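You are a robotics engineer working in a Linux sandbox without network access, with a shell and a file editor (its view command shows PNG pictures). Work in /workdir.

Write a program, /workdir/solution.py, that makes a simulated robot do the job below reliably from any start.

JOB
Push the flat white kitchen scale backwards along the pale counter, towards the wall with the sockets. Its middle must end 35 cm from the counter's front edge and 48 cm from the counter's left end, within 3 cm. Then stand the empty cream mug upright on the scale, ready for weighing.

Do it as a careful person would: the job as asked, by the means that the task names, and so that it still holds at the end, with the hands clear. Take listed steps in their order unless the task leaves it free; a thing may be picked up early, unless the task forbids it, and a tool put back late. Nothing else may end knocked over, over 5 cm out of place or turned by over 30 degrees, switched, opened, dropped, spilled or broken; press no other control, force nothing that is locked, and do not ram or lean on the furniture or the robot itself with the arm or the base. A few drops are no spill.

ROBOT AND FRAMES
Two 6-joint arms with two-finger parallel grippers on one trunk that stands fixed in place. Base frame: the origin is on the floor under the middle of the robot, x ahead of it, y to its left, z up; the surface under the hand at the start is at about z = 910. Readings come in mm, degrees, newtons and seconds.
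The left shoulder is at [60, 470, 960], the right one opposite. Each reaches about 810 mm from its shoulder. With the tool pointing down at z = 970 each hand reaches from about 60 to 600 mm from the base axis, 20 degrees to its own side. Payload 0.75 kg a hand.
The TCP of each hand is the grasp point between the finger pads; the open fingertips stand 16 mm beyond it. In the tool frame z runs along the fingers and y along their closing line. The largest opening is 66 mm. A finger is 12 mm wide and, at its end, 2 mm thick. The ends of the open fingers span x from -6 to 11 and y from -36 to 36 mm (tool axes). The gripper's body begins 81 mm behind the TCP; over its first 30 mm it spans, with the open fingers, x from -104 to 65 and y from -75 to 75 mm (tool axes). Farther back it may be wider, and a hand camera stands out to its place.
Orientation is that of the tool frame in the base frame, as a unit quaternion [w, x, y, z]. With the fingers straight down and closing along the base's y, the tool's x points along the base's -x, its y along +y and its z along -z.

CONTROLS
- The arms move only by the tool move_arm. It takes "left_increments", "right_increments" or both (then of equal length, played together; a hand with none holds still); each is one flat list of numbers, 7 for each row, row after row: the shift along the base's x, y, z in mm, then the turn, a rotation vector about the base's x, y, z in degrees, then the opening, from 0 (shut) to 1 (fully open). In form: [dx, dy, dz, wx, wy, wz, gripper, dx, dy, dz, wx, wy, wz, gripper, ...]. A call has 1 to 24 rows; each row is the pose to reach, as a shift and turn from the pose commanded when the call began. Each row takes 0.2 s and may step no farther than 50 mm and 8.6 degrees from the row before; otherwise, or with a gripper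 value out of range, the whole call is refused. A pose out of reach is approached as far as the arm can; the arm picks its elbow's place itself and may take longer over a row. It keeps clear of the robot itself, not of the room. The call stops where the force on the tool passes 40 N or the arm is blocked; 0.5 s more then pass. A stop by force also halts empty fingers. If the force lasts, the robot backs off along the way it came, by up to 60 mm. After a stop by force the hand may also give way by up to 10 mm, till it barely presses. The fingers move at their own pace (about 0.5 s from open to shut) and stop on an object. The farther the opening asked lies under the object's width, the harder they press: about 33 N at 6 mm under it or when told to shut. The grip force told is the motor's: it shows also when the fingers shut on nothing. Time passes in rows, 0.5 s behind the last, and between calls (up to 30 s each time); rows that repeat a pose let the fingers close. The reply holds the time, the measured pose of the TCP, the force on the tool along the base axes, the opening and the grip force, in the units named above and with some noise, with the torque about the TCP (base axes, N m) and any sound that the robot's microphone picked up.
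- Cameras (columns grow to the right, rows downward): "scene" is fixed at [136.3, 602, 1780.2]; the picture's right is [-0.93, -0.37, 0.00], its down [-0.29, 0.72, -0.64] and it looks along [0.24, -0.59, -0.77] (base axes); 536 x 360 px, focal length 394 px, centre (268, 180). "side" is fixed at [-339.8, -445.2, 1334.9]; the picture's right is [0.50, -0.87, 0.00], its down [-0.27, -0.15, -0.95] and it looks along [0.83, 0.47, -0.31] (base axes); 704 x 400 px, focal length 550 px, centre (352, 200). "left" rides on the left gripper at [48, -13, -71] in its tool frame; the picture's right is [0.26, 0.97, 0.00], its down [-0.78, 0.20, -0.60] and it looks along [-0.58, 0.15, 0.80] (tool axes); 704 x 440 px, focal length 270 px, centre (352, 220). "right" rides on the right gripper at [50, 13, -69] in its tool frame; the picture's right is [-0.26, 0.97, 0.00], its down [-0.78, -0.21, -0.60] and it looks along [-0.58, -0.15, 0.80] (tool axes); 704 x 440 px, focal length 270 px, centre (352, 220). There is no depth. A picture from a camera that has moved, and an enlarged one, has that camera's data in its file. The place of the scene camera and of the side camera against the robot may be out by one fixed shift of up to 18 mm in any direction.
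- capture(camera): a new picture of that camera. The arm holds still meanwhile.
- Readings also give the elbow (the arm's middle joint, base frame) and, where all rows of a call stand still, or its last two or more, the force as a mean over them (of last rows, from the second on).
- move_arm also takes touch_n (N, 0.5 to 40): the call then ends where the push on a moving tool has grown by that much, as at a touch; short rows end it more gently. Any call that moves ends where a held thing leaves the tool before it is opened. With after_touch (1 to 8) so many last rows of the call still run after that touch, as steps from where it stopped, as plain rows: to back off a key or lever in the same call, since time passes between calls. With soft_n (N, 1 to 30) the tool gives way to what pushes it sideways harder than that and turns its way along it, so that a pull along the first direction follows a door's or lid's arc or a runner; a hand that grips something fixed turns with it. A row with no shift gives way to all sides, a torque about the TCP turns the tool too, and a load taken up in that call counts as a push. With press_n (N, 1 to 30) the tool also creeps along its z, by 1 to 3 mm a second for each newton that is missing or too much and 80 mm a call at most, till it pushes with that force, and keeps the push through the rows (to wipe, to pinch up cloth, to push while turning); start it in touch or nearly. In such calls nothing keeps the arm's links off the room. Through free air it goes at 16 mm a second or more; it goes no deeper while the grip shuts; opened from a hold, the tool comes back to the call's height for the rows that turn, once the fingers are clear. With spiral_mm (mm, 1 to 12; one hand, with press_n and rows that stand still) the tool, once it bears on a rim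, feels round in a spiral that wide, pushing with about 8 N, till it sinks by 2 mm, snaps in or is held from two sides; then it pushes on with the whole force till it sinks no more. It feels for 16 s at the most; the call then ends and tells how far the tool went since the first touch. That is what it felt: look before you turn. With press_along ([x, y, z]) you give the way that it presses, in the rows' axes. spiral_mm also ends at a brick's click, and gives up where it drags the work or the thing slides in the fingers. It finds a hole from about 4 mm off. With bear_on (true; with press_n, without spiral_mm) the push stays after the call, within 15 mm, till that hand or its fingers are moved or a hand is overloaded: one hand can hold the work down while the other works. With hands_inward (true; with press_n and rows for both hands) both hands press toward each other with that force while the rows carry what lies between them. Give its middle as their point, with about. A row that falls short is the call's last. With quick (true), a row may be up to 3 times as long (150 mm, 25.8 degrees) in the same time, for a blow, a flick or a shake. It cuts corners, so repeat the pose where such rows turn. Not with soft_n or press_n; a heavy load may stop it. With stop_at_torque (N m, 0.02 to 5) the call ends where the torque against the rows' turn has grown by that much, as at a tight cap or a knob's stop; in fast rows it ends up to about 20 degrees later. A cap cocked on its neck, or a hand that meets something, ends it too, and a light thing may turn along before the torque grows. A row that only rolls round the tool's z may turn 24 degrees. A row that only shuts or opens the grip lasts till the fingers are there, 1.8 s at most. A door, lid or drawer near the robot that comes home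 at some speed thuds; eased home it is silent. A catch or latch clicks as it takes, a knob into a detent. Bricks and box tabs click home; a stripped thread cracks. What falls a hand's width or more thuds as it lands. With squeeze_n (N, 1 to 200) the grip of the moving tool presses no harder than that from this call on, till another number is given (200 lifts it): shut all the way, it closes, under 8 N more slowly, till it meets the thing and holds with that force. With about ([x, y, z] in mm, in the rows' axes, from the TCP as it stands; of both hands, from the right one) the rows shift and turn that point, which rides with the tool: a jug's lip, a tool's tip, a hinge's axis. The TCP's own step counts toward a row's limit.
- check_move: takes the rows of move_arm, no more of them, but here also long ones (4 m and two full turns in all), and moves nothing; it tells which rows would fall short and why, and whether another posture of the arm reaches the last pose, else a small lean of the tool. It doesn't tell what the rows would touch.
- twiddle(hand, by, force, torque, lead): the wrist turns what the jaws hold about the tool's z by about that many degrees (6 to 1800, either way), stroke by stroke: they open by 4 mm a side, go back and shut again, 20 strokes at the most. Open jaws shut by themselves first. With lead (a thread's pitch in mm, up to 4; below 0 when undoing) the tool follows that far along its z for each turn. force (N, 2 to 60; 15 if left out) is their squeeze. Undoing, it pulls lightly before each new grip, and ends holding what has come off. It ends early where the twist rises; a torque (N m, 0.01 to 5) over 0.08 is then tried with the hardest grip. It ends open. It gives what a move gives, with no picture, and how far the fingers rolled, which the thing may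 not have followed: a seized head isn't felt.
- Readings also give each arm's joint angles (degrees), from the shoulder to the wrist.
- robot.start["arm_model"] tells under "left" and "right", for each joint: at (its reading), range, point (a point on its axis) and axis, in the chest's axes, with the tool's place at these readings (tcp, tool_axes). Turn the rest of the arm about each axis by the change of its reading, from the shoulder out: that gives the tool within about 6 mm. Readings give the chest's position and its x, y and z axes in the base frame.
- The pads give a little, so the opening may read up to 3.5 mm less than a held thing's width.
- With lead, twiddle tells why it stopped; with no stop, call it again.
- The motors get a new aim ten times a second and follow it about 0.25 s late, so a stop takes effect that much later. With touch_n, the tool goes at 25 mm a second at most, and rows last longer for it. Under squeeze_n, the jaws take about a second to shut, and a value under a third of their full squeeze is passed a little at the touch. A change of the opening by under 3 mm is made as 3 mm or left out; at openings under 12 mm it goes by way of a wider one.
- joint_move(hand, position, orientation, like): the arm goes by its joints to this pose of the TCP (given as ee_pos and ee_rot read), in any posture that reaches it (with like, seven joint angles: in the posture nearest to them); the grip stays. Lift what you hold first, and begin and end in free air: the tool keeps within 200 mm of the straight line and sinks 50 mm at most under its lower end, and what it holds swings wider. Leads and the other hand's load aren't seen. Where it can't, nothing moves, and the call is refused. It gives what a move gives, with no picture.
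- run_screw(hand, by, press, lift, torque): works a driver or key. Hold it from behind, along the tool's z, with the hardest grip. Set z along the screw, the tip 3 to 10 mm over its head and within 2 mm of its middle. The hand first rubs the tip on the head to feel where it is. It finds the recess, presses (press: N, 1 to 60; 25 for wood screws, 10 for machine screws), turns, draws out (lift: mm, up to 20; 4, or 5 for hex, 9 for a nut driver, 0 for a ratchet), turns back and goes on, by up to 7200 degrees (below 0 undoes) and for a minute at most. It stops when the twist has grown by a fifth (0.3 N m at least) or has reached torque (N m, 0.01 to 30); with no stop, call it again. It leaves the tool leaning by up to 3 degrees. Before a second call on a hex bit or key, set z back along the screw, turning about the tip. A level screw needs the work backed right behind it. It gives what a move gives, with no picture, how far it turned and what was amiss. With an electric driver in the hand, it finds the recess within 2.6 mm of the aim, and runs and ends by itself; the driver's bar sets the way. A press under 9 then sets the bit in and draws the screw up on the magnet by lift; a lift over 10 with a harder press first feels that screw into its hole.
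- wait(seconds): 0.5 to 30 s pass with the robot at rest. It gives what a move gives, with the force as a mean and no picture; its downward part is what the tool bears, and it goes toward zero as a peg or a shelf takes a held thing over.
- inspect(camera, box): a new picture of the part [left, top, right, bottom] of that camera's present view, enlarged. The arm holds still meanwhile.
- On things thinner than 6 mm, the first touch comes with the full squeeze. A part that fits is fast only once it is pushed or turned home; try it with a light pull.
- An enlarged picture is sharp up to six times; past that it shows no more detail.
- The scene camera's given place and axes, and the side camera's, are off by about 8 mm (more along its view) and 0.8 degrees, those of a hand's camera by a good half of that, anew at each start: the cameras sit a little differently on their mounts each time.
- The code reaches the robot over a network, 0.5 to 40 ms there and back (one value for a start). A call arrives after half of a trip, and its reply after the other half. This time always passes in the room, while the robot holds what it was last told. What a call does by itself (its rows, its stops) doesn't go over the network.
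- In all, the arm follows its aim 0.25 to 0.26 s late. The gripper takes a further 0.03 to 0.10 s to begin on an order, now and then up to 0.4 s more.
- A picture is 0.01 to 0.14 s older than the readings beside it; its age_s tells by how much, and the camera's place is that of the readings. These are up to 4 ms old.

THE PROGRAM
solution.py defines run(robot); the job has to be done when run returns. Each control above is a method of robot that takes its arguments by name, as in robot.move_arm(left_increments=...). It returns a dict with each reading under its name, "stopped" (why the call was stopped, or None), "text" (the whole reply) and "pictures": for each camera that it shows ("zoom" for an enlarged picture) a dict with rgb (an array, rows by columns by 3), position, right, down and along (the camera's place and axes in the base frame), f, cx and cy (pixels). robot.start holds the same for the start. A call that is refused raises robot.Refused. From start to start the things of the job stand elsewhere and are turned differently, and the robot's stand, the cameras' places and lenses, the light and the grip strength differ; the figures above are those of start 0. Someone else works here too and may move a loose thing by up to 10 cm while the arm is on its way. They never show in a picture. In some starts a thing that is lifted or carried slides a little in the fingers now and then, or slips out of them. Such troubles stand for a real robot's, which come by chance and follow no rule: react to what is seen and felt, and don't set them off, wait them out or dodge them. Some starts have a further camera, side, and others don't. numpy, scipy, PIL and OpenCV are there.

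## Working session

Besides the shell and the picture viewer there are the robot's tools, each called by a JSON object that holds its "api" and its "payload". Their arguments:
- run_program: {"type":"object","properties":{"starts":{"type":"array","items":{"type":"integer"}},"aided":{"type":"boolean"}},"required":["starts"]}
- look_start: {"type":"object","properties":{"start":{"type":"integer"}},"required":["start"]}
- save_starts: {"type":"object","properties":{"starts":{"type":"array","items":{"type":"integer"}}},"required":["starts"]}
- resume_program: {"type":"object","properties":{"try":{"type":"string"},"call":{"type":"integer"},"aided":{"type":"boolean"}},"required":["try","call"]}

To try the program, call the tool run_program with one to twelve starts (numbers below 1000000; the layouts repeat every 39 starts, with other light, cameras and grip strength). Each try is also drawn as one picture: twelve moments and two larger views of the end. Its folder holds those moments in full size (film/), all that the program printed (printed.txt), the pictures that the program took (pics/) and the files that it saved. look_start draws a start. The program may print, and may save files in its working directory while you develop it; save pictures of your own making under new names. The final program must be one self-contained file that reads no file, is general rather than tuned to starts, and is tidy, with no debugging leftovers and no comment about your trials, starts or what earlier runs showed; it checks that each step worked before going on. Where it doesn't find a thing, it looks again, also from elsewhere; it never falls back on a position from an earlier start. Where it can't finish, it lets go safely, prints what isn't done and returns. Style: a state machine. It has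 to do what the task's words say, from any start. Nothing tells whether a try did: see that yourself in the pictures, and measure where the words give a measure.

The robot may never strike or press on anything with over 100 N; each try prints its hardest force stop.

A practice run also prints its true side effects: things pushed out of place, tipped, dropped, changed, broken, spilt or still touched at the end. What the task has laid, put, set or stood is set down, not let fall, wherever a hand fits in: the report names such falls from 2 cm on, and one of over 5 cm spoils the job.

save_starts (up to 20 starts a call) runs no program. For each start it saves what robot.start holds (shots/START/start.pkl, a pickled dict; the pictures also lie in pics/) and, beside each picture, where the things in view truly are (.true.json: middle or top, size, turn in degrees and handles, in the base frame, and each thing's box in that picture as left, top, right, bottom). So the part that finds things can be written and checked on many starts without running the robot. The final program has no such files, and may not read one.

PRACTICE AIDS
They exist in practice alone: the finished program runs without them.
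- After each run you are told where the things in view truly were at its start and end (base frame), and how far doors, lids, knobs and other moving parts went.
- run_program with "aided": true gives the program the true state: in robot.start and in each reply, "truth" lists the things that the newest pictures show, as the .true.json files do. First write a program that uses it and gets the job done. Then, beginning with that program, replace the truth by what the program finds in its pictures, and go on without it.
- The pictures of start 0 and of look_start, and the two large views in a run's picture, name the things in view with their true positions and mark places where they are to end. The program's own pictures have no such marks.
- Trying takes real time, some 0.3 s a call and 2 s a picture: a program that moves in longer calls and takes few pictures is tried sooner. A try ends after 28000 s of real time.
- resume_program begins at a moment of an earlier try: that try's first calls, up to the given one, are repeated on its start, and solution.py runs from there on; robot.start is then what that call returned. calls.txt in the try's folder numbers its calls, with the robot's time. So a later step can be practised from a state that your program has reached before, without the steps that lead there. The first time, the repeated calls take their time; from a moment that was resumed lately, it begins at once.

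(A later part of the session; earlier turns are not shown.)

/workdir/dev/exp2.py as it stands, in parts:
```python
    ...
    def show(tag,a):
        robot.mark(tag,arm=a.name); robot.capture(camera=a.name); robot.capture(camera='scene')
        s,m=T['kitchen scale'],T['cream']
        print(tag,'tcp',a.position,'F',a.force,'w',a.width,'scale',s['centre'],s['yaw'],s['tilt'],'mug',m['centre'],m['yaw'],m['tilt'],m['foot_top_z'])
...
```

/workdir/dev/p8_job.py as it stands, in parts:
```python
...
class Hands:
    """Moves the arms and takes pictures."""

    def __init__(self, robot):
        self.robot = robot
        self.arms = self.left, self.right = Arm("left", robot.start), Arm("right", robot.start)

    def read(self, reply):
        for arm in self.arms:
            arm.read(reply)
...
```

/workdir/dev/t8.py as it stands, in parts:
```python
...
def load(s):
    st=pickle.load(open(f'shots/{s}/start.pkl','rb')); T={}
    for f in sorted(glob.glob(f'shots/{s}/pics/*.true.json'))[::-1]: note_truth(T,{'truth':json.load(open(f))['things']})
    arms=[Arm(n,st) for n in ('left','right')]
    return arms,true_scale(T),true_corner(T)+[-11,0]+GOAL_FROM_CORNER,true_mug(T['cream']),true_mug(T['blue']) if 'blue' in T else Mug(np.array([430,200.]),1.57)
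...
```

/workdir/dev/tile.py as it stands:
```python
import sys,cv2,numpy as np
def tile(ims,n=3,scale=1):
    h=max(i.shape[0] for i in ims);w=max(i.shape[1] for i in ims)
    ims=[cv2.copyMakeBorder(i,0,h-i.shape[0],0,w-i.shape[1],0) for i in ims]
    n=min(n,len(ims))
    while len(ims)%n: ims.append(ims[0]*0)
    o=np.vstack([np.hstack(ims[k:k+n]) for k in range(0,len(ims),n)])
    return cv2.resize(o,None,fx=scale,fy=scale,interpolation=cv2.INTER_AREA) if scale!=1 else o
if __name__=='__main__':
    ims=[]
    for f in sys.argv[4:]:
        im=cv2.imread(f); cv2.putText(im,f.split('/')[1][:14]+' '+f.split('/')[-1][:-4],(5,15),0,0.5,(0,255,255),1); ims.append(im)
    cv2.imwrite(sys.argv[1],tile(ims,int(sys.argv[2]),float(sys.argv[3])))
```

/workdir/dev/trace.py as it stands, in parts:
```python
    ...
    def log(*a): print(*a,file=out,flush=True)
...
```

```bash
cd /workdir; cat runs/009_start0/trace.txt | cut -c1-190
```

```text
#0 0s SEARCH |TS[ 484. -253.]0 TM[341.7 -44. ] z910.0 t0
  #1 pic scene |TS[ 484. -253.]0 TM[341.7 -44. ] z910.0 t0
  #2 pic side |TS[ 484. -253.]0 TM[341.7 -44. ] z910.0 t0
  #6 pic left |TS[ 484. -253.]0 TM[341.7 -44. ] z910.0 t0
    trust l dP[ 2.1 -0.1 -4.9] dA[-0.1 -1.9 -0. ] q[-0.   0.2  0.4 -0.  -0.8  2.3] tcp[ 2.1 -0.1 -4.9] calTrue
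#6 10s SURVEY |TS[ 484. -253.]0 d[8.3 0.3]1.2 TM[341.7 -44. ] z910.0 t0 d[ 4.3 -0.8]None
  #9 pic left |TS[ 484. -253.]0 d[8.3 0.3]1.2 TM[341.7 -44. ] z910.0 t0 d[ 4.3 -0.8]None
  #11 pic left |TS[ 484. -253.]0 d[ 3.8 -9.1]0.7 TM[341.7 -44. ] z910.0 t0 d[ 2.8 -4.5]-1
    trust l dP[ 0.6  2.2 -1.5] dA[ 1.  -0.1  0.1] q[-0.   0.3  0.   0.8  0.   2.2] tcp[ 3.4  0.5 -4. ] calTrue
#11 21s FIND_MUG |TS[ 484. -253.]0 d[ 5.5 -4.1]0.1 TM[341.7 -44. ] z910.0 t0 d[ 4.3 -2.4]2
#11 21s CHOOSE miss[140.9  75.5] others[array([494.5, 201.1])] |TS[ 484. -253.]0 d[ 5.5 -4.1]0.1 TM[341.7 -44. ] z910.0 t0 d[ 4.3 -2.4]2
#11 21s PUSH right hold45 tilt0 shift[140.9  75.5] |TS[ 484. -253.]0 d[ 5.5 -4.1]0.1 TM[341.7 -44. ] z910.0 t0 d[ 4.3 -2.4]2
  #15 pic right |TS[ 484. -253.]0 d[ 5.5 -4.1]0.1 TM[341.7 -44. ] z910.0 t0 d[ 4.3 -2.4]2
    trust r dP[ -2.1 -14.1   1.9] dA[-4.   0.6 -2.5] q[-0.  -0.1 -0.3 -3.6  2.4  3.2] tcp[ -2.1 -14.1   1.9] calTrue
  #17 pic right |TS[ 484. -253.]0 d[ -0.6 -15.3]0.1 TM[341.7 -44. ] z910.0 t0 d[ 4.3 -2.4]2
    trust r dP[-3.7 -1.2  6.2] dA[-0.3  1.1 -0. ] q[-0.  -0.4 -1.2 -3.5  4.7  3.1] tcp[ -5.6 -14.9   7.8] calTrue
#18 35s SHOVE |TS[ 484. -253.]0 d[ -2.5 -12.3]0.1 TM[341.7 -44. ] z910.0 t0 d[ 4.3 -2.4]2
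  #19 pic right |TS[ 484. -253.]0 d[ -2.5 -12.3]0.1 TM[341.7 -44. ] z910.0 t0 d[ 4.3 -2.4]2
  #20 mv r at[ 385.4 -332.7  935.4] err[0.7 0.5 0.9] F[-13.1  -6.   -1.5] w66.0 
  #21 mv r at[ 428.1 -314.9  935.9] err[-0.7 -5.4  1.4] F[-17.9  -8.7   5.3] w66.0 
  #22 pic right |TS[ 523. -236.]2 d[ -9.  -11.9]-1.9 TM[341.7 -44. ] z910.0 t0 d[ 4.3 -2.4]2
  #23 mv r at[ 460.3 -297.1  936.3] err[-1.9 -5.5  1.8] F[-17.7 -11.    6.9] w66.0 
  #24 pic right |TS[ 555. -218.]2 d[ -8.5 -12.5]-1.9 TM[341.7 -44. ] z910.0 t0 d[ 4.3 -2.4]2
  #25 mv r at[ 495.9 -278.9  936.7] err[-0.7 -5.7  2.2] F[-16.7 -10.    8.1] w66.0 
  #26 pic right |TS[ 591. -199.]2 d[ -9.4 -12.6]-1.9 TM[341.7 -44. ] z910.0 t0 d[ 4.3 -2.4]2
    trust r dP[-2.8 -0.8  0.1] dA[-0.2  0.8  0. ] q[-0.  -0.4 -1.2 -3.4  5.5  3.1] tcp[ -7.8 -15.9   8.9] calTrue
  #27 mv r at[ 533.2 -259.3  936.9] err[-1.8 -5.8  2.4] F[-22.9 -11.7   6.3] w66.0 
  #28 pic right |TS[ 630. -176.]3 d[-10.8 -16.4]-2.9 TM[341.7 -44. ] z910.0 t0 d[ 4.3 -2.4]2
    trust r dP[ 2.4  1.2 -3.1] dA[ 0.3 -0.7 -0. ] q[-0.  -0.3 -0.8 -3.4  4.2  3.1] tcp[ -5.8 -15.2   5.9] calTrue
  #29 mv r at[ 522.6 -261.6  934.4] err[ 0.7 -0.9 -6.1] F[21.6  8.9  4.2] w66.0 
  #30 mv r at[ 509.8 -267.8  976.7] err[ 1.1 -0.  -2.8] F[-0.3 -0.2 -7.7] w66.0 
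#30 49s SURVEY |TS[ 630. -176.]3 d[ -0.7 -11.1]-2.9 TM[341.7 -44. ] z910.0 t0 d[ 4.3 -2.4]2
  #34 pic left |TS[ 630. -176.]3 d[ -0.7 -11.1]-2.9 TM[341.7 -44. ] z910.0 t0 d[ 4.3 -2.4]2
    trust l dP[ 0.4  0.5 -1.4] dA[ 0.2 -0.   0.1] q[-0.   0.1  0.5  1.  -0.2  2.2] tcp[ 3.9  0.6 -4.8] calTrue
#34 59s FIND_MUG |TS[ 630. -176.]3 d[ 7.4 -2.7]-0.2 TM[341.7 -44. ] z910.0 t0 d[ 5.8 -0.8]-1
#34 59s CHOOSE miss[-6.5 -3.6] others[array([494.5, 199.7])] |TS[ 630. -176.]3 d[ 7.4 -2.7]-0.2 TM[341.7 -44. ] z910.0 t0 d[ 5.8 -0.8]-1
#34 59s PICK_UP right s1 t33 h6 turn36 to[ 637.4 -178.7]1023.0 |TS[ 630. -176.]3 d[ 7.4 -2.7]-0.2 TM[341.7 -44. ] z910.0 t0 d[ 5.8 -0.8]-1
  #35 mv l at[ 263.9  477.2 1121.9] err[-6.1 -2.8 -8.1] F[10.5 -0.7  9.3] w66.0 
  #36 mv r at[ 301.   -16.7 1071.3] err[-3.7  4.1 -7.1] F[ -4.4 -22.6  -9.8] w66.0 
  #37 pic right |TS[ 630. -176.]3 d[ 7.4 -2.7]-0.2 TM[341.7 -44. ] z910.0 t0 d[ 5.8 -0.8]-1
    trust r dP[-11.4   2.9 -13.6] dA[1.  3.8 0. ] q[-0.  -0.5  0.9  0.6  3.4  4.2] tcp[ -5.8 -13.6  -2.2] calTrue
  #38 mv r at[ 324.3  -19.2 1035.3] err[ 0.8 -0.5 -5.1] F[ 5.5 19.1  2.9] w66.0 
  #39 pic right |TS[ 630. -176.]3 d[ 7.4 -2.7]-0.2 TM[341.7 -44. ] z910.0 t0 d[-13.8 -11.5]-1
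    trust r dP[ 3.7 -1.  -0.5] dA[-0.3 -1.3 -0. ] q[-0.  -0.5  1.4 -0.8  2.9  4.6] tcp[ -1.2 -15.   -4.4] calTrue
  #40 mv r at[335.1 -20.6 999.9] err[ 0.2 -2.   3.4] F[0.  5.9 5.3] w66.0 
  #41 mv r at[335.9 -18.7 996.6] err[ 0.9 -0.1  0.2] F[ -5.4 -18.4  -4.8] w66.0 
#42 76s CARRY |TS[ 630. -176.]3 d[ 7.4 -2.7]-0.2 TM[346.4 -42.2] z910.0 t1 d[-13.5 -13.9]-8
  #43 mv r at[ 334.3  -16.3 1027.1] err[-0.7  2.3 -9.3] F[  1.   -0.7 -11.9] w6.3 
  #44 pic right |TS[ 630. -176.]3 d[ 7.4 -2.7]-0.2 TM[344.  -40.2] z938.0 t1 d[-11.1 -15.8]-9
  #45 mv r at[ 395.1  -41.9 1034.4] err[-0.2 -0.4 -2. ] F[ 8.4 19.8  0.3] w6.3 
  #46 pic right |TS[ 630. -176.]3 d[ 7.4 -2.7]-0.2 TM[411.8 -64.7] z947.0 t2 d[-13.5 -14.1]-16
  #47 mv r at[ 470.3  -70.5 1042.3] err[-0.6  0.5  5.9] F[-14.6 -15.3  -7.7] w6.3 
  #48 pic right |TS[ 630. -176.]3 d[ 7.4 -2.7]-0.2 TM[494.7 -91.9] z954.0 t3 d[-14.8 -15.4]-26
  #49 mv r at[ 545.6 -108.7 1036.1] err[ 1.5 -0.7 -0.3] F[-20.3 -14.5 -11.4] w6.3 
  #50 pic right |TS[ 630. -176.]3 d[ 7.4 -2.7]-0.2 TM[ 577.1 -129.4] z950.0 t3 d[-18.2 -13. ]-35
  #51 mv r at[ 615.8 -150.4 1028.4] err[-1.3 -3.2 -2. ] F[-29.2 -13.8 -13.3] w6.3 
  #52 pic right |TS[ 630. -176.]3 d[ 7.4 -2.7]-0.2 TM[ 651.8 -170.3] z942.0 t2 d[-14.4  -8.3]-44
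#52 84s SET_DOWN |TS[ 630. -176.]3 d[ 7.4 -2.7]-0.2 TM[ 651.8 -170.3] z942.0 t2 d[-14.4  -8.3]-44
  #53 mv r at[ 615.5 -147.7 1028.7] err[-1.6 -0.5 -1.7] F[-24.7 -13.1 -10.2] w6.3 
  #54 mv r at[ 617.4 -146.9 1031. ] err[0.3 0.3 0.6] F[-27.  -13.7 -11.5] w6.3 
  #55 mv r at[ 617.5 -146.4 1024.2] err[ 0.4  0.8 -2.2] F[25.2 13.9  6.4] w6.3 
  #56 mv r at[ 618.4 -145.9 1018.8] err[ 1.3  1.2 -3.7] F[25.7 13.8  5.4] w6.3 
  #57 mv r at[ 618.9 -145.9 1018. ] err[ 1.8  1.3 -0.5] F[23.5 12.9  5.2] w6.3 
  #58 mv r at[ 618.6 -146.3 1013.4] err[ 1.5  0.9 -1. ] F[28.5 13.9  8.7] w6.3 
  #59 mv r at[ 618.5 -146.1 1013.4] err[1.3 1.1 2.9] F[26.9 13.4  9.2] w5.9 
  #60 mv r at[ 619.1 -145.8 1013.3] err[2.  1.4 6.9] F[24.4 13.  10.8] w5.9 
  #61 mv r at[ 620.1 -145.2 1021.3] err[1.  0.6 8. ] F[-24.2 -12.1 -11.8] w5.9 
  #63 mv r at[ 614.5 -151.1 1065.1] err[2.2 0.4 6.7] F[-26.4 -14.2 -12.4] w66.0 
#63 96s SURVEY |TS[ 630. -176.]3 d[ 7.4 -2.7]-0.2 TM[ 660.3 -163.8] z928.0 t0 d[-22.9 -14.9]-10
  #67 pic left |TS[ 630. -176.]3 d[ 7.4 -2.7]-0.2 TM[ 660.3 -163.8] z928.0 t0 d[-22.9 -14.9]-10
  #69 pic left |TS[ 630. -176.]3 d[-3.5 -9.4]0.0 TM[ 660.3 -163.8] z928.0 t0 d[14.2 -8.9]None
    trust l dP[-1.4 -2.   4.7] dA[-0.9  0.4 -0.2] q[-0.   0.5 -0.5  0.1  0.1  1.5] tcp[ 2.4 -0.7 -1.1] calTrue
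#69 110s FIND_MUG |TS[ 630. -176.]3 d[  5.6 -14.1]-0.4 TM[ 660.3 -163.8] z928.0 t0 d[  8.2 -14.4]None
#69 110s CHOOSE miss[-9.7  3.7] others[array([493. , 195.3])] |TS[ 630. -176.]3 d[  5.6 -14.1]-0.4 TM[ 660.3 -163.8] z928.0 t0 d[  8.2 -14.4]None
#70 117s END |TS[ 630. -176.]3 d[  5.6 -14.1]-0.4 TM[ 660.3 -163.8] z928.0 t0 d[  8.2 -14.4]None
```

```bash
cd /workdir; cat runs/009_start3/trace.txt | cut -c1-190 | sed -n 14,200p
```

```text
#11 21s PUSH right hold35 tilt6 shift[227.3  66.6] |TS[ 398. -190.]0 d[  2.6 -12.3]0.1 TM[302.6  31.7] z910.0 t0 d[  2.9 -10.1]0
  #15 pic right |TS[ 398. -190.]0 d[  2.6 -12.3]0.1 TM[302.6  31.7] z910.0 t0 d[  2.9 -10.1]0
    trust r dP[ 11.3 -11.9   3.1] dA[-3.4 -3.2 -0.6] q[-0.  -0.  -0.4 -4.7  1.1  1. ] tcp[ 11.3 -11.9   3.1] calTrue
  #17 pic right |TS[ 398. -190.]0 d[  8.8 -15.5]0.1 TM[302.6  31.7] z910.0 t0 d[  2.9 -10.1]0
    trust r dP[ 2.7 -5.7 -0.6] dA[-1.6 -0.8 -0. ] q[-0.  -0.  -0.3 -6.6  1.5  1.5] tcp[ 11.5 -18.1   1. ] calTrue
#18 34s SHOVE |TS[ 398. -190.]0 d[  9.2 -20.4]0.1 TM[302.6  31.7] z910.0 t0 d[  2.9 -10.1]0
  #19 pic right |TS[ 398. -190.]0 d[  9.2 -20.4]0.1 TM[302.6  31.7] z910.0 t0 d[  2.9 -10.1]0
  #20 mv r at[ 304.7 -274.3  934.7] err[ 1.1 -0.8 -0.1] F[-10.   -6.8  -0.7] w66.0 
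  #21 mv r at[ 329.5 -263.8  932.7] err[-21.  -4.  -2.] F[9.1 7.  5.9] w66.0 STOP stopped in row 6 (right hand): the force on the tool passed its limit 
  #22 pic right |TS[ 417. -182.]0 d[  7.  -23.5]0.1 TM[302.6  31.7] z910.0 t0 d[  2.9 -10.1]0
  #23 mv r at[ 346.1 -255.9  933. ] err[-25.3  -2.3  -1.8] F[6.4 5.4 2.6] w66.0 STOP stopped in row 5 (right hand): the force on the tool passed its limit 
  #24 pic right |TS[ 432. -173.]1 d[  9.5 -27.4]-0.9 TM[302.6  31.7] z910.0 t0 d[  2.9 -10.1]0
  #25 mv r at[ 381.2 -244.8  933.2] err[-4.1  4.7 -1.6] F[-15.5  -6.8   2.9] w66.0 
  #26 pic right |TS[ 467. -159.]2 d[  9.8 -31. ]-1.9 TM[302.6  31.7] z910.0 t0 d[  2.9 -10.1]0
  #27 mv r at[ 418.3 -233.1  933. ] err[-3.   5.9 -1.7] F[-16.6  -7.9   0.9] w66.0 
  #28 pic right |TS[ 503. -145.]4 d[ 11.1 -34.1]-3.9 TM[302.6  31.7] z910.0 t0 d[  2.9 -10.1]0
  #29 mv r at[ 454.4 -222.   933. ] err[-4.5  6.  -1.7] F[-18.3  -8.    2.6] w66.0 
  #30 pic right |TS[ 538. -130.]5 d[ 12.4 -38.5]-4.9 TM[302.6  31.7] z910.0 t0 d[  2.9 -10.1]0
  #31 mv r at[ 492.4 -210.2  933.2] err[-4.2  6.7 -1.6] F[-19.1  -8.5   3.1] w66.0 
  #32 pic right |TS[ 574. -115.]7 d[ 14.5 -42.3]-6.9 TM[302.6  31.7] z910.0 t0 d[  2.9 -10.1]0
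  #33 mv r at[ 531.7 -197.5  933.2] err[-5.   7.7 -1.5] F[-24.3 -10.8   1.3] w66.0 
  #34 pic right |TS[612. -98.]9 d[ 16.1 -47.7]-8.9 TM[302.6  31.7] z910.0 t0 d[  2.9 -10.1]0
  #35 mv r at[ 513.3 -210.   930.4] err[  0.3   2.1 -10.3] F[15.6  8.4  1.1] w66.0 
  #36 mv r at[ 499.  -215.6  978.6] err[ 0.3  0.8 -1.1] F[ 0.3 -0.7 -8.7] w66.0 
#36 56s SURVEY |TS[612. -98.]9 d[ 16.1 -47.7]-8.9 TM[302.6  31.7] z910.0 t0 d[  2.9 -10.1]0
  #40 pic left |TS[612. -98.]9 d[ 16.1 -47.7]-8.9 TM[302.6  31.7] z910.0 t0 d[  2.9 -10.1]0
    trust l dP[ 0.7  3.7 -5.6] dA[ 1.7 -0.5 -0.3] q[ 0.  -0.1 -0.4 -1.5 -1.4 -2. ] tcp[-2.3 -5.6  6. ] calTrue
#40 67s FIND_MUG |TS[612. -98.]9 d[9.3 0.7]0.4 TM[302.6  31.7] z910.0 t0 d[8.9 1. ]0
#40 67s CHOOSE miss[ 11.7 -29.7] others[array([439. , 217.2])] |TS[612. -98.]9 d[9.3 0.7]0.4 TM[302.6  31.7] z910.0 t0 d[8.9 1. ]0
#40 67s PICK_UP right s1 t36 h48 turn0 to[ 614.6 -101.7]1023.0 |TS[612. -98.]9 d[9.3 0.7]0.4 TM[302.6  31.7] z910.0 t0 d[8.9 1. ]0
  #41 mv l at[ 264.9  475.7 1123.9] err[-5.1 -4.3 -6.1] F[ 8.9 -0.9  6.7] w66.0 
  #42 mv r at[ 265.5    2.5 1057.9] err[  3.5  -0.7 -12.5] F[ -3.2 -14.2  -4.9] w66.0 
  #43 pic right |TS[612. -98.]9 d[9.3 0.7]0.4 TM[302.6  31.7] z910.0 t0 d[8.9 1. ]0
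    trust r dP[-7.8  3.9 -6. ] dA[1.4 2.8 0. ] q[ 0.   0.1  0.2 -3.7  0.3  1.8] tcp[ 9.3 -3.7  1.1] calTrue
  #44 mv r at[ 285.    41.1 1040.9] err[-1.1  0.1 -0.3] F[ -7.4 -17.1  -3.5] w66.0 
  #45 pic right |TS[612. -98.]9 d[9.3 0.7]0.4 TM[302.6  31.7] z910.0 t0 d[ 11.6 -14.8]0
    trust r dP[ 0.4  1.3 -0.5] dA[ 0.5 -0.1  0. ] q[ 0.   0.1  0.5 -3.9 -0.5  2.1] tcp[ 9.5 -3.1 -0.7] calTrue
  #46 mv r at[291.   48.7 997.1] err[-0.1 -0.3 -0.2] F[0.3 2.2 6.9] w66.0 
#47 87s CARRY |TS[612. -98.]9 d[9.3 0.7]0.4 TM[305.1  34.5] z910.0 t1 d[  9.1 -14.9]-4
  #48 mv r at[ 291.9   49.6 1028.2] err[ 0.9  0.6 -9. ] F[ -0.3  -1.6 -11.5] w6.8 
  #49 pic right |TS[612. -98.]9 d[9.3 0.7]0.4 TM[304.1  35.5] z940.0 t1 d[ 10.1 -15.9]-4
  #50 mv r at[ 353.7   25.6 1040.7] err[-1.5 -0.1  3.5] F[ -9.3 -15.8  -7.5] w6.8 
  #51 pic right |TS[612. -98.]9 d[9.3 0.7]0.4 TM[367.   14.2] z951.0 t2 d[ 11.4 -17.9]-5
  #52 mv r at[ 435.1   -3.6 1037.5] err[-0.3 -0.2  0.3] F[-15.  -17.4 -10.6] w6.8 
  #53 pic right |TS[612. -98.]9 d[9.3 0.7]0.4 TM[449.  -13.8] z949.0 t2 d[  9.5 -19.1]-5
  #54 mv r at[ 513.6  -38.5 1035.4] err[ 0.2 -0.9 -1.8] F[-18.2 -15.6  -8.4] w6.8 
  #55 pic right |TS[612. -98.]9 d[9.3 0.7]0.4 TM[529.  -47.8] z947.0 t2 d[  7.6 -19.3]-5
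  #56 mv r at[ 590.7  -72.7 1030.9] err[-0.7 -0.5 -0.4] F[-28.2 -19.6 -13.1] w6.8 
  #57 pic right |TS[612. -98.]9 d[9.3 0.7]0.4 TM[606.  -80.8] z943.0 t2 d[  8.6 -20.9]-5
#57 96s SET_DOWN |TS[612. -98.]9 d[9.3 0.7]0.4 TM[606.  -80.8] z943.0 t2 d[  8.6 -20.9]-5
  #58 mv r at[ 592.5  -71.  1031.2] err[ 1.1  1.2 -0. ] F[-14.6  -9.3  -6.4] w6.8 
  #59 mv r at[ 591.8  -73.7 1016. ] err[  0.5  -1.5 -11.2] F[26.1 16.9  3.2] w6.8 
  #60 mv r at[ 591.5  -73.3 1015.3] err[ 0.1 -1.1 -8. ] F[14.6 10.2 -1.5] w6.8 
  #61 mv r at[ 591.2  -73.1 1015.4] err[-0.2 -0.9 -3.9] F[-2.5 -1.8 -6.7] w6.8 
  #62 mv r at[ 591.   -73.  1015.3] err[-0.4 -0.8  0.1] F[26.9 18.8  9.2] w6.8 
  #63 mv r at[ 591.3  -73.1 1015.5] err[-0.  -0.9  4.3] F[25.6 16.2 10.5] w6.5 
  #64 mv r at[ 590.7  -72.5 1015.1] err[-0.7 -0.2  7.9] F[ 9.3  6.7 13.6] w6.5 
  #65 mv r at[ 590.7  -72.2 1014.9] err[-0.   0.3 -0.2] F[19.3 11.5 14.2] w6.8 
  #67 mv r at[ 585.4  -78.2 1065.5] err[-1.1 -0.6  6.3] F[-24.  -15.3 -10.5] w66.0 
#67 107s SURVEY |TS[612. -98.]9 d[9.3 0.7]0.4 TM[609.  -79.8] z928.0 t0 d[  5.6 -21.9]-5
  #71 pic left |TS[612. -98.]9 d[9.3 0.7]0.4 TM[609.  -79.8] z928.0 t0 d[  5.6 -21.9]-5
    trust l dP[ 1.6 -2.6 -5.6] dA[-1.1 -0.6  0.1] q[ 0.  -1.7  3.8 -1.8 -5.  -1.3] tcp[ 0.1 -8.   1.1] calTrue
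#71 118s FIND_MUG |TS[612. -98.]9 d[12.3 -5. ]1.4 TM[609.  -79.8] z928.0 t0 d[13.  -8.5]-5
#71 118s CHOOSE miss[ 14.2 -37. ] others[array([440.5, 207.2])] |TS[612. -98.]9 d[12.3 -5. ]1.4 TM[609.  -79.8] z928.0 t0 d[13.  -8.5]-5
#72 126s END |TS[612. -98.]9 d[12.3 -5. ]1.4 TM[609.  -79.8] z928.0 t0 d[13.  -8.5]-5
```

```bash
cd /workdir; p=runs/009_start3/pics; q=runs/009_start0/pics; python3 dev/tile.py v/a.png 4 0.55 $p/015_right.png $p/017_right.png $p/019_right.png $p/028_right.png $q/015_right.png $q/017_right.png $q/019_right.png $q/028_right.png $p/043_right.png $p/045_right.png $p/049_right.png $p/051_right.png $p/053_right.png $p/055_right.png $p/057_right.png $q/048_right.png
```

```text
[ WARN:0@0.010] global loadsave.cpp:275 findDecoder imread_('runs/009_start3/pics/015_right.png'): can't open/read file: check file path/integrity
[ WARN:0@0.010] global loadsave.cpp:275 findDecoder imread_('runs/009_start3/pics/017_right.png'): can't open/read file: check file path/integrity
[ WARN:0@0.010] global loadsave.cpp:275 findDecoder imread_('runs/009_start3/pics/019_right.png'): can't open/read file: check file path/integrity
[ WARN:0@0.010] global loadsave.cpp:275 findDecoder imread_('runs/009_start3/pics/028_right.png'): can't open/read file: check file path/integrity
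[ WARN:0@0.011] global loadsave.cpp:275 findDecoder imread_('runs/009_start0/pics/015_right.png'): can't open/read file: check file path/integrity
[ WARN:0@0.011] global loadsave.cpp:275 findDecoder imread_('runs/009_start0/pics/017_right.png'): can't open/read file: check file path/integrity
[ WARN:0@0.011] global loadsave.cpp:275 findDecoder imread_('runs/009_start0/pics/019_right.png'): can't open/read file: check file path/integrity
[ WARN:0@0.011] global loadsave.cpp:275 findDecoder imread_('runs/009_start0/pics/028_right.png'): can't open/read file: check file path/integrity
[ WARN:0@0.011] global loadsave.cpp:275 findDecoder imread_('runs/009_start3/pics/043_right.png'): can't open/read file: check file path/integrity
[ WARN:0@0.011] global loadsave.cpp:275 findDecoder imread_('runs/009_start3/pics/045_right.png'): can't open/read file: check file path/integrity
[ WARN:0@0.011] global loadsave.cpp:275 findDecoder imread_('runs/009_start3/pics/049_right.png'): can't open/read file: check file path/integrity
[ WARN:0@0.011] global loadsave.cpp:275 findDecoder imread_('runs/009_start3/pics/051_right.png'): can't open/read file: check file path/integrity
[ WARN:0@0.022] global loadsave.cpp:275 findDecoder imread_('runs/009_start3/pics/055_right.png'): can't open/read file: check file path/integrity
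[ WARN:0@0.022] global loadsave.cpp:275 findDecoder imread_('runs/009_start3/pics/057_right.png'): can't open/read file: check file path/integrity
[ WARN:0@0.022] global loadsave.cpp:275 findDecoder imread_('runs/009_start0/pics/048_right.png'): can't open/read file: check file path/integrity
Traceback (most recent call last):
  File "/workdir/dev/tile.py", line 13, in <module>
    cv2.imwrite(sys.argv[1],tile(ims,int(sys.argv[2]),float(sys.argv[3])))
                            ~~~~^^^^^^^^^^^^^^^^^^^^^^^^^^^^^^^^^^^^^^^^^
  File "/workdir/dev/tile.py", line 3, in tile
    h=max(i.shape[0] for i in ims);w=max(i.shape[1] for i in ims)
  File "/workdir/dev/tile.py", line 3, in <genexpr>
    h=max(i.shape[0] for i in ims);w=max(i.shape[1] for i in ims)
          ^^^^^^^
AttributeError: 'NoneType' object has no attribute 'shape'
```

View /workdir/v/a.png

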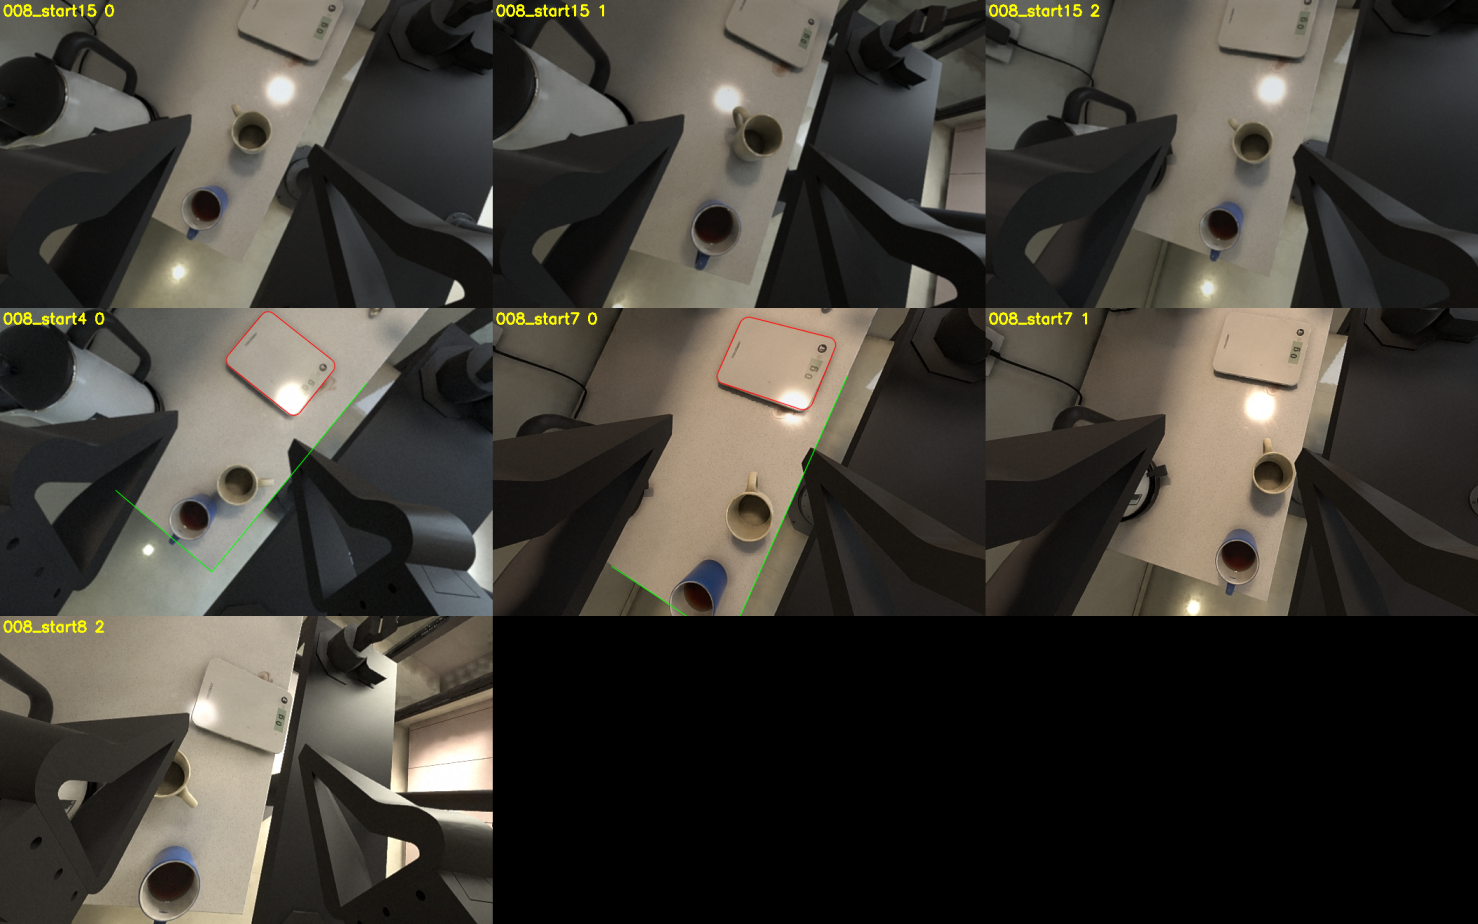

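```bash
cd /workdir; cat > dev/show.py <<'EOF'
# show.py cols scale run:call,call ...
import sys,pickle,cv2,numpy as np
ims=[]
for a in sys.argv[3:]:
    d,ns=a.split(':'); L=[x for x in pickle.load(open(f'runs/{d}/log.pkl','rb')) if x[0]!='mark']
    for n in ns.split(','):
        im=np.ascontiguousarray(list(L[int(n)][2]['pictures'].values())[0]['rgb'][...,::-1]); im=cv2.resize(im,(704,440))
        cv2.putText(im,f'{d} {n}',(4,24),0,0.8,(0,255,255),2); ims.append(im)
c=int(sys.argv[1]); f=float(sys.argv[2])
while len(ims)%c: ims.append(ims[0]*0)
cv2.imwrite('v/a.png',cv2.resize(np.vstack([np.hstack(ims[i:i+c]) for i in range(0,len(ims),c)]),None,fx=f,fy=f,interpolation=cv2.INTER_AREA))
EOF
python3 dev/show.py 4 0.55 009_start3:15,17,19,28 009_start0:15,17,19,28 009_start3:43,45,49,51,53,55,57 009_start0:48; ls runs/009_start3/pics | grep png | tr '\n' ' '
```

```text
000_left.png 000_right.png 000_scene.png 000_side.png 001_scene.png 002_side.png 006_left.png 008_left.png 011_left.png 013_left.png 018_right.png 021_right.png 023_right.png 026_right.png 029_right.png 031_right.png 033_right.png 036_right.png 038_right.png 041_right.png 049_left.png 053_right.png 056_right.png 061_right.png 063_right.png 065_right.png 068_right.png 070_right.png 087_left.png 
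```

View /workdir/v/a.png

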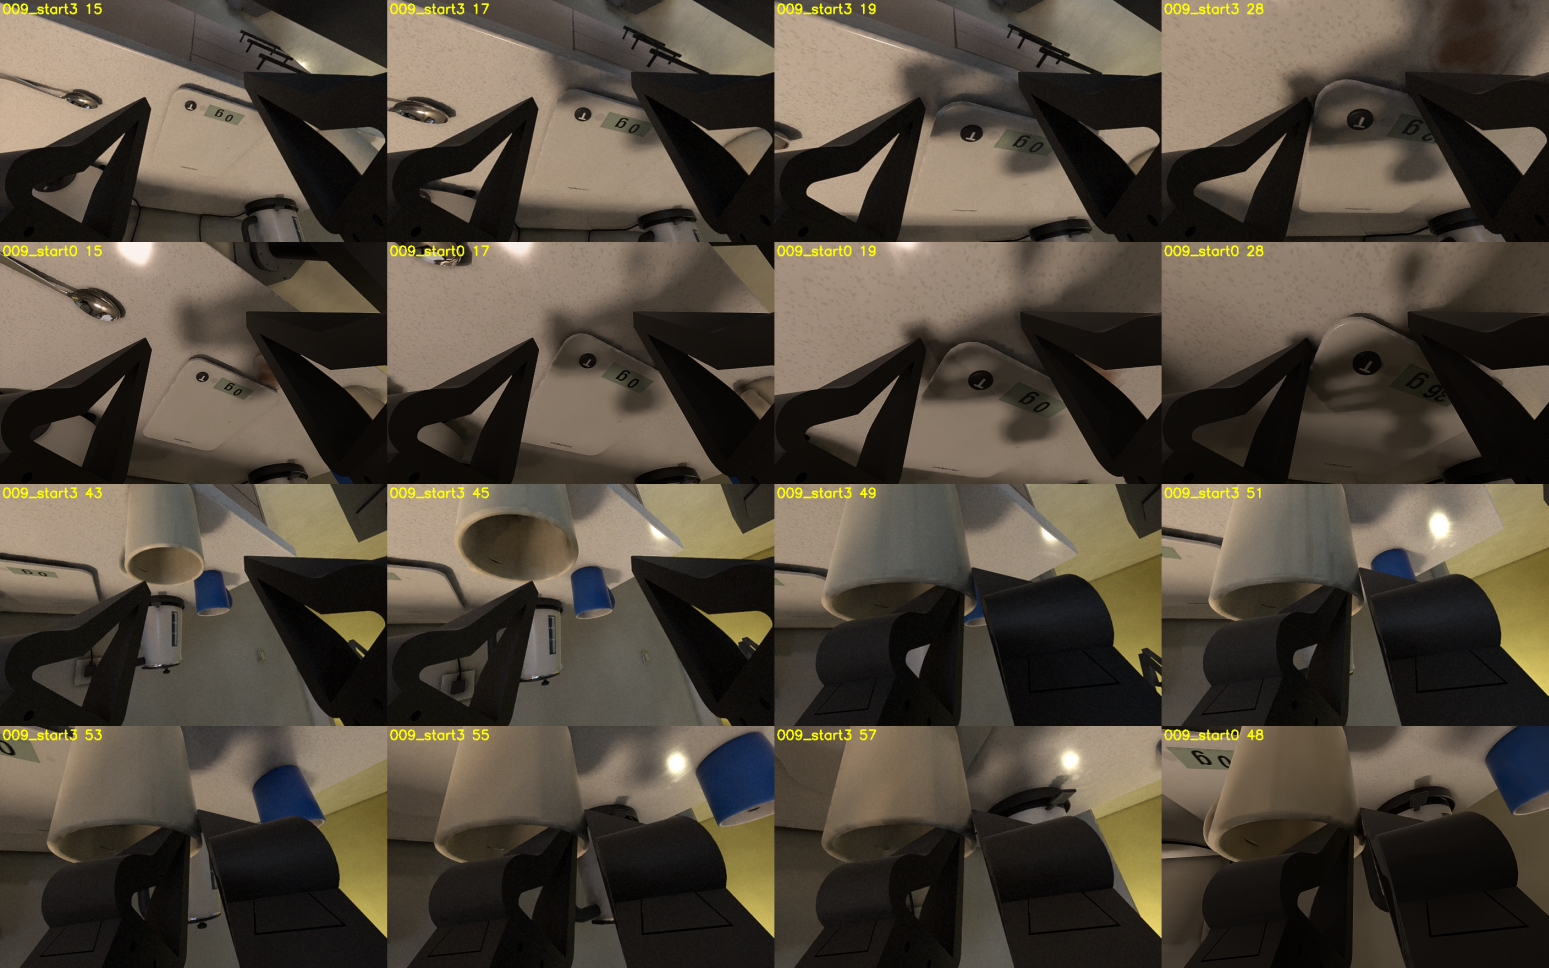

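```bash
cd /workdir; python3 - <<'EOF'
import pickle,numpy as np
np.set_printoptions(precision=1,suppress=True,linewidth=200)
L=[x for x in pickle.load(open('runs/009_start3/log.pkl','rb')) if x[0]!='mark']
for n in (20,21,23,25):
    _,k,r=L[n]; print(n,r['stopped'],r['right_ee_pos'],r['right_force'],r['right_moment'],r['right_joint angles'],r['right_grip_force'],r['right_width']); print(np.reshape(k['right_increments'],(-1,7))[[0,1,-1]])
print(L[21][2]['text'][-900:])
EOF
grep -v "pic\|  #.* mv [lr].* w[0-9.]* $" runs/009_start2/trace.txt | grep -v trust | cut -c1-200
```

```text
20 None [295.6, -257.0, 934.4] [-10.0, -6.8, -0.7] [-0.2, 0.42, -0.03] [39.1, -7.0, 0.0, 123.4, 5.8, 56.4, 3.1] 0.1 66.0
[[17.4  6.2  0.5  0.  -1.4 -0.2  1. ]
 [17.4  6.2  0.5  0.  -1.4 -0.2  1. ]
 [17.4  6.2  0.5  0.  -1.4 -0.2  1. ]]
21 stopped in row 6 (right hand): the force on the tool passed its limit at 40 N (the readings are from after the stop); the commanded pose is now the measured one [320.8, -246.1, 932.6] [9.1, 7.0, 5.9] [-0.25, 0.3, 0.09] [37.5, -1.9, 0.0, 118.0, 6.4, 57.2, 0.0] 0.0 66.0
[[ 6.2  2.4 -0.2  0.   0.5 -0.   1. ]
 [14.   4.9 -0.3  0.1  0.5  0.   1. ]
 [45.  14.9 -0.8  0.3  0.5  0.3  1. ]]
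23 stopped in row 5 (right hand): the force on the tool passed its limit at 40 N (the readings are from after the stop); the commanded pose is now the measured one [337.6, -237.9, 932.9] [6.4, 5.4, 2.6] [-0.13, -0.05, 0.05] [36.8, 1.3, 0.0, 114.0, 6.6, 58.1, -1.5] 0.1 66.0
[[11.4  5.3 -2.  -0.1 -0.  -0.1  1. ]
 [18.6  7.1 -1.8 -0.  -0.1 -0.2  1. ]
 [46.9 14.2 -0.9  0.3 -0.4 -0.6  1. ]]
25 None [373.2, -226.3, 933.2] [-15.5, -6.8, 2.9] [-0.01, 0.36, 0.24] [34.9, 7.2, 0.0, 106.4, 6.8, 59.5, -2.9] 0.0 66.0
[[12.3  4.8 -2.4 -0.1 -0.1 -0.3  1. ]
 [20.3  6.2 -2.1  0.  -0.2 -0.6  1. ]
 [44.2 10.2 -1.4  0.3 -0.6 -1.4  1. ]]
52.1, 483.4, 1113.6]
left_ee_rot: [0.072, 0.036, 0.997, 0.009]
left_force: [1.1, 1.3, 2.6]
left_moment: [-0.12, 0.37, -0.08]
left_width: 66.0
left_grip_force: 0.0
left_joint angles: [-3.8, -35.8, 0.0, 111.7, -0.3, 95.8, -7.9]
left_elbow: [-66.9, 461.9, 1238.0]
right_ee_pos: [320.8, -246.1, 932.6]
right_ee_rot: [0.04, -0.293, 0.953, 0.065]
right_force: [9.1, 7.0, 5.9]
right_moment: [-0.25, 0.3, 0.09]
right_width: 66.0
right_grip_force: 0.0
right_joint angles: [37.5, -1.9, 0.0, 118.0, 6.4, 57.2, 0.0]
right_elbow: [99.0, -440.0, 1262.1]
right joints allow a turn about the tool's z of: [170.0, -170.0]
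chest position: [0.2, 0.0, 960.0]
chest axes: [[1.0, 0.0, 0.0], [0.0, 1.0, 0.0], [0.0, 0.0, 1.0]]
stops so far: 1, the hardest at 40 N
stopped in row 6 (right hand): the force on the tool passed its limit at 40 N (the readings are from after the stop); the commanded pose is now the measured one
#0 0s SEARCH |TS[416. -60.]0 TM[413.3 137.8] z910.0 t0
#5 10s SURVEY |TS[416. -60.]0 d[ 5.2 -6.5]1.9 TM[413.3 137.8] z910.0 t0 d[ 0.2 -4.9]3
#11 22s FIND_MUG |TS[416. -60.]0 d[-13.1  -2.2]0.3 TM[413.3 137.8] z910.0 t0 d[-10.3  -2. ]3
#11 22s CHOOSE miss[208.9 -66. ] others[array([469. , 252.8])] |TS[416. -60.]0 d[-13.1  -2.2]0.3 TM[413.3 137.8] z910.0 t0 d[-10.3  -2. ]3
#11 22s PUSH right hold-45 tilt0 shift[151.9 -90.8] |TS[416. -60.]0 d[-13.1  -2.2]0.3 TM[413.3 137.8] z910.0 t0 d[-10.3  -2. ]3
#20 38s SHOVE |TS[416. -60.]0 d[-7.6 -7.4]0.3 TM[413.3 137.8] z910.0 t0 d[-10.3  -2. ]3
#32 51s SURVEY |TS[445. -72.]-1 d[109.8 -82.9]1.3 TM[413.3 137.8] z910.0 t0 d[-10.3  -2. ]3
#40 68s FIND_MUG |TS[445. -72.]-1 d[-13.9  -1.3]0.3 TM[413.3 137.8] z910.0 t0 d[-11.8  -0.6]3
#40 68s CHOOSE miss[179.8 -54.4] others[array([467.5, 251.2])] |TS[445. -72.]-1 d[-13.9  -1.3]0.3 TM[413.3 137.8] z910.0 t0 d[-11.8  -0.6]3
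#40 68s PUSH right hold-45 tilt0 shift[124.3 -77.4] |TS[445. -72.]-1 d[-13.9  -1.3]0.3 TM[413.3 137.8] z910.0 t0 d[-11.8  -0.6]3
#48 84s SHOVE |TS[445. -72.]-1 d[-7.9 -5.9]0.3 TM[413.3 137.8] z910.0 t0 d[-11.8  -0.6]3
#60 97s SURVEY |TS[450. -73.]-2 d[105.5 -78.6]1.3 TM[413.3 137.8] z910.0 t0 d[-11.8  -0.6]3
#68 114s FIND_MUG |TS[450. -73.]-2 d[-12.3  -1.9]0.4 TM[413.3 137.8] z910.0 t0 d[-10.3  -0.7]3
#68 114s CHOOSE miss[174.4 -53. ] others[array([469. , 251.1])] |TS[450. -73.]-2 d[-12.3  -1.9]0.4 TM[413.3 137.8] z910.0 t0 d[-10.3  -0.7]3
#68 114s PUSH right hold-45 tilt0 shift[117.3 -75.6] |TS[450. -73.]-2 d[-12.3  -1.9]0.4 TM[413.3 137.8] z910.0 t0 d[-10.3  -0.7]3
#76 129s SHOVE |TS[450. -73.]-2 d[-7.5 -6.3]0.4 TM[413.3 137.8] z910.0 t0 d[-10.3  -0.7]3
#88 142s SURVEY |TS[488. -87.]-5 d[ 67.  -64.7]3.4 TM[413.3 137.8] z910.0 t0 d[-10.3  -0.7]3
#94 155s SEARCH |TS[488. -87.]-5 d[ 67.  -64.7]3.4 TM[413.3 137.8] z910.0 t0 d[-10.3  -0.7]3
#100 165s SURVEY |TS[488. -87.]-5 d[-13.8  -6.2]1.3 TM[413.3 137.8] z910.0 t0 d[-10.3  -0.7]3
#102 170s FIND_MUG |TS[488. -87.]-5 d[-3.3 -2.9]0.2 TM[413.3 137.8] z910.0 t0 d[-2.8 -2.9]3
#102 170s CHOOSE miss[136.3 -41.4] others[array([476.5, 250.4])] |TS[488. -87.]-5 d[-3.3 -2.9]0.2 TM[413.3 137.8] z910.0 t0 d[-2.8 -2.9]3
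#102 170s PUSH left hold-35 tilt30 shift[ 67.2 -35.7] |TS[488. -87.]-5 d[-3.3 -2.9]0.2 TM[413.3 137.8] z910.0 t0 d[-2.8 -2.9]3
  !! Setback("the scale isn't where it was")
#106 178s RECOVER |TS[488. -87.]-5 d[-26.9 -10.4]1.2 TM[413.3 137.8] z910.0 t0 d[-2.8 -2.9]3
#106 178s SURVEY |TS[488. -87.]-5 d[-26.9 -10.4]1.2 TM[413.3 137.8] z910.0 t0 d[-2.8 -2.9]3
#113 193s FIND_MUG |TS[488. -87.]-5 d[-6.  -5.1]0.6 TM[413.3 137.8] z910.0 t0 d[-5.8 -3.6]0
#113 193s CHOOSE miss[137.  -41.2] others[array([473.5, 246.7])] |TS[488. -87.]-5 d[-6.  -5.1]0.6 TM[413.3 137.8] z910.0 t0 d[-5.8 -3.6]0
#113 193s PUSH left hold-35 tilt30 shift[ 68.6 -35.9] |TS[488. -87.]-5 d[-6.  -5.1]0.6 TM[413.3 137.8] z910.0 t0 d[-5.8 -3.6]0
#121 207s SHOVE |TS[488. -87.]-5 d[-28.8 -11.5]0.6 TM[413.3 137.8] z910.0 t0 d[-5.8 -3.6]0
#131 219s SURVEY |TS[ 540. -116.]-1 d[-14.9 -17. ]-3.4 TM[413.3 137.8] z910.0 t0 d[-5.8 -3.6]0
#135 227s FIND_MUG |TS[ 540. -116.]-1 d[12.8 -9.5]-1.0 TM[413.3 137.8] z910.0 t0 d[ 7.7 -8.6]0
#135 227s CHOOSE miss[ 85.  -18.6] others[array([487. , 240.2])] |TS[ 540. -116.]-1 d[12.8 -9.5]-1.0 TM[413.3 137.8] z910.0 t0 d[ 7.7 -8.6]0
#135 227s PUSH right hold0 tilt12 shift[86.  -7.5] |TS[ 540. -116.]-1 d[12.8 -9.5]-1.0 TM[413.3 137.8] z910.0 t0 d[ 7.7 -8.6]0
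#147 246s SHOVE |TS[ 540. -116.]-1 d[-0.2 -6. ]-1.0 TM[413.3 137.8] z910.0 t0 d[ 7.7 -8.6]0
#175 270s SURVEY |TS[ 627. -117.]0 d[-5.2 -7.2]-2.0 TM[413.3 137.8] z910.0 t0 d[ 7.7 -8.6]0
#179 280s FIND_MUG |TS[ 627. -117.]0 d[ 0.7 -8.9]0.2 TM[413.3 137.8] z910.0 t0 d[-2.8 -8.4]0
#179 280s CHOOSE miss[ -1.1 -18.3] others[array([478. , 240.4])] |TS[ 627. -117.]0 d[ 0.7 -8.9]0.2 TM[413.3 137.8] z910.0 t0 d[-2.8 -8.4]0
#179 280s PICK_UP left s1 t6 h60 turn0 to[405.   55.8]1005.0 |TS[ 627. -117.]0 d[ 0.7 -8.9]0.2 TM[413.3 137.8] z910.0 t0 d[-2.8 -8.4]0
#185 298s CARRY |TS[ 627. -117.]0 d[ 0.7 -8.9]0.2 TM[414.9 135.9] z910.0 t0 d[-11.2  -3.3]-3
#191 303s SET_DOWN |TS[ 627. -117.]0 d[ 0.7 -8.9]0.2 TM[413.   62.2] z922.0 t2 d[-8.  -6.4]-2
#202 315s SURVEY |TS[ 627. -117.]0 d[ 0.7 -8.9]0.2 TM[416.9  61.9] z910.0 t0 d[-11.9  -6. ]-3
#205 320s FIND_MUG |TS[ 627. -117.]0 d[-0.3 -7.7]0.2 TM[416.9  61.9] z910.0 t0 d[-1.9 -5.8]0
#205 320s CHOOSE miss[ -1.6 -16.4] others[array([478. , 242.1])] |TS[ 627. -117.]0 d[-0.3 -7.7]0.2 TM[416.9  61.9] z910.0 t0 d[-1.9 -5.8]0
#205 320s PICK_UP right s1 t36 h48 turn0 to[ 626.7 -124.7]1023.0 |TS[ 627. -117.]0 d[-0.3 -7.7]0.2 TM[416.9  61.9] z910.0 t0 d[-1.9 -5.8]0
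#213 336s CARRY |TS[ 627. -117.]0 d[-0.3 -7.7]0.2 TM[419.5  65.3] z910.0 t1 d[-10.3  -7.4]-5
#221 344s SET_DOWN |TS[ 627. -117.]0 d[-0.3 -7.7]0.2 TM[ 636.4 -119. ] z938.0 t3 d[-9.7 -5.7]-6
  #225 mv r at[ 604.3  -96.2 1017.7] err[ 0.8 -1.  -9.6] F[-21.4 -13.9  -9.7] w5.6 STOP stopped in row 3 (right hand): the force on the tool passed its limit 
#228 352s SURVEY |TS[ 627. -117.]0 d[-0.3 -7.7]0.2 TM[ 640.5 -118.7] z928.0 t0 d[-13.8  -6. ]-5
#240 378s FIND_MUG |TS[ 627. -117.]0 d[  1.7 -17.1]0.8 TM[ 640.5 -118.7] z928.0 t0 d[  4. -17.]-5
#240 378s CHOOSE miss[ -3.5 -11.1] others[array([476.5, 237.8])] |TS[ 627. -117.]0 d[  1.7 -17.1]0.8 TM[ 640.5 -118.7] z928.0 t0 d[  4. -17.]-5
#241 384s END |TS[ 627. -117.]0 d[  1.7 -17.1]0.8 TM[ 640.5 -118.7] z928.0 t0 d[  4. -17.]-5
```

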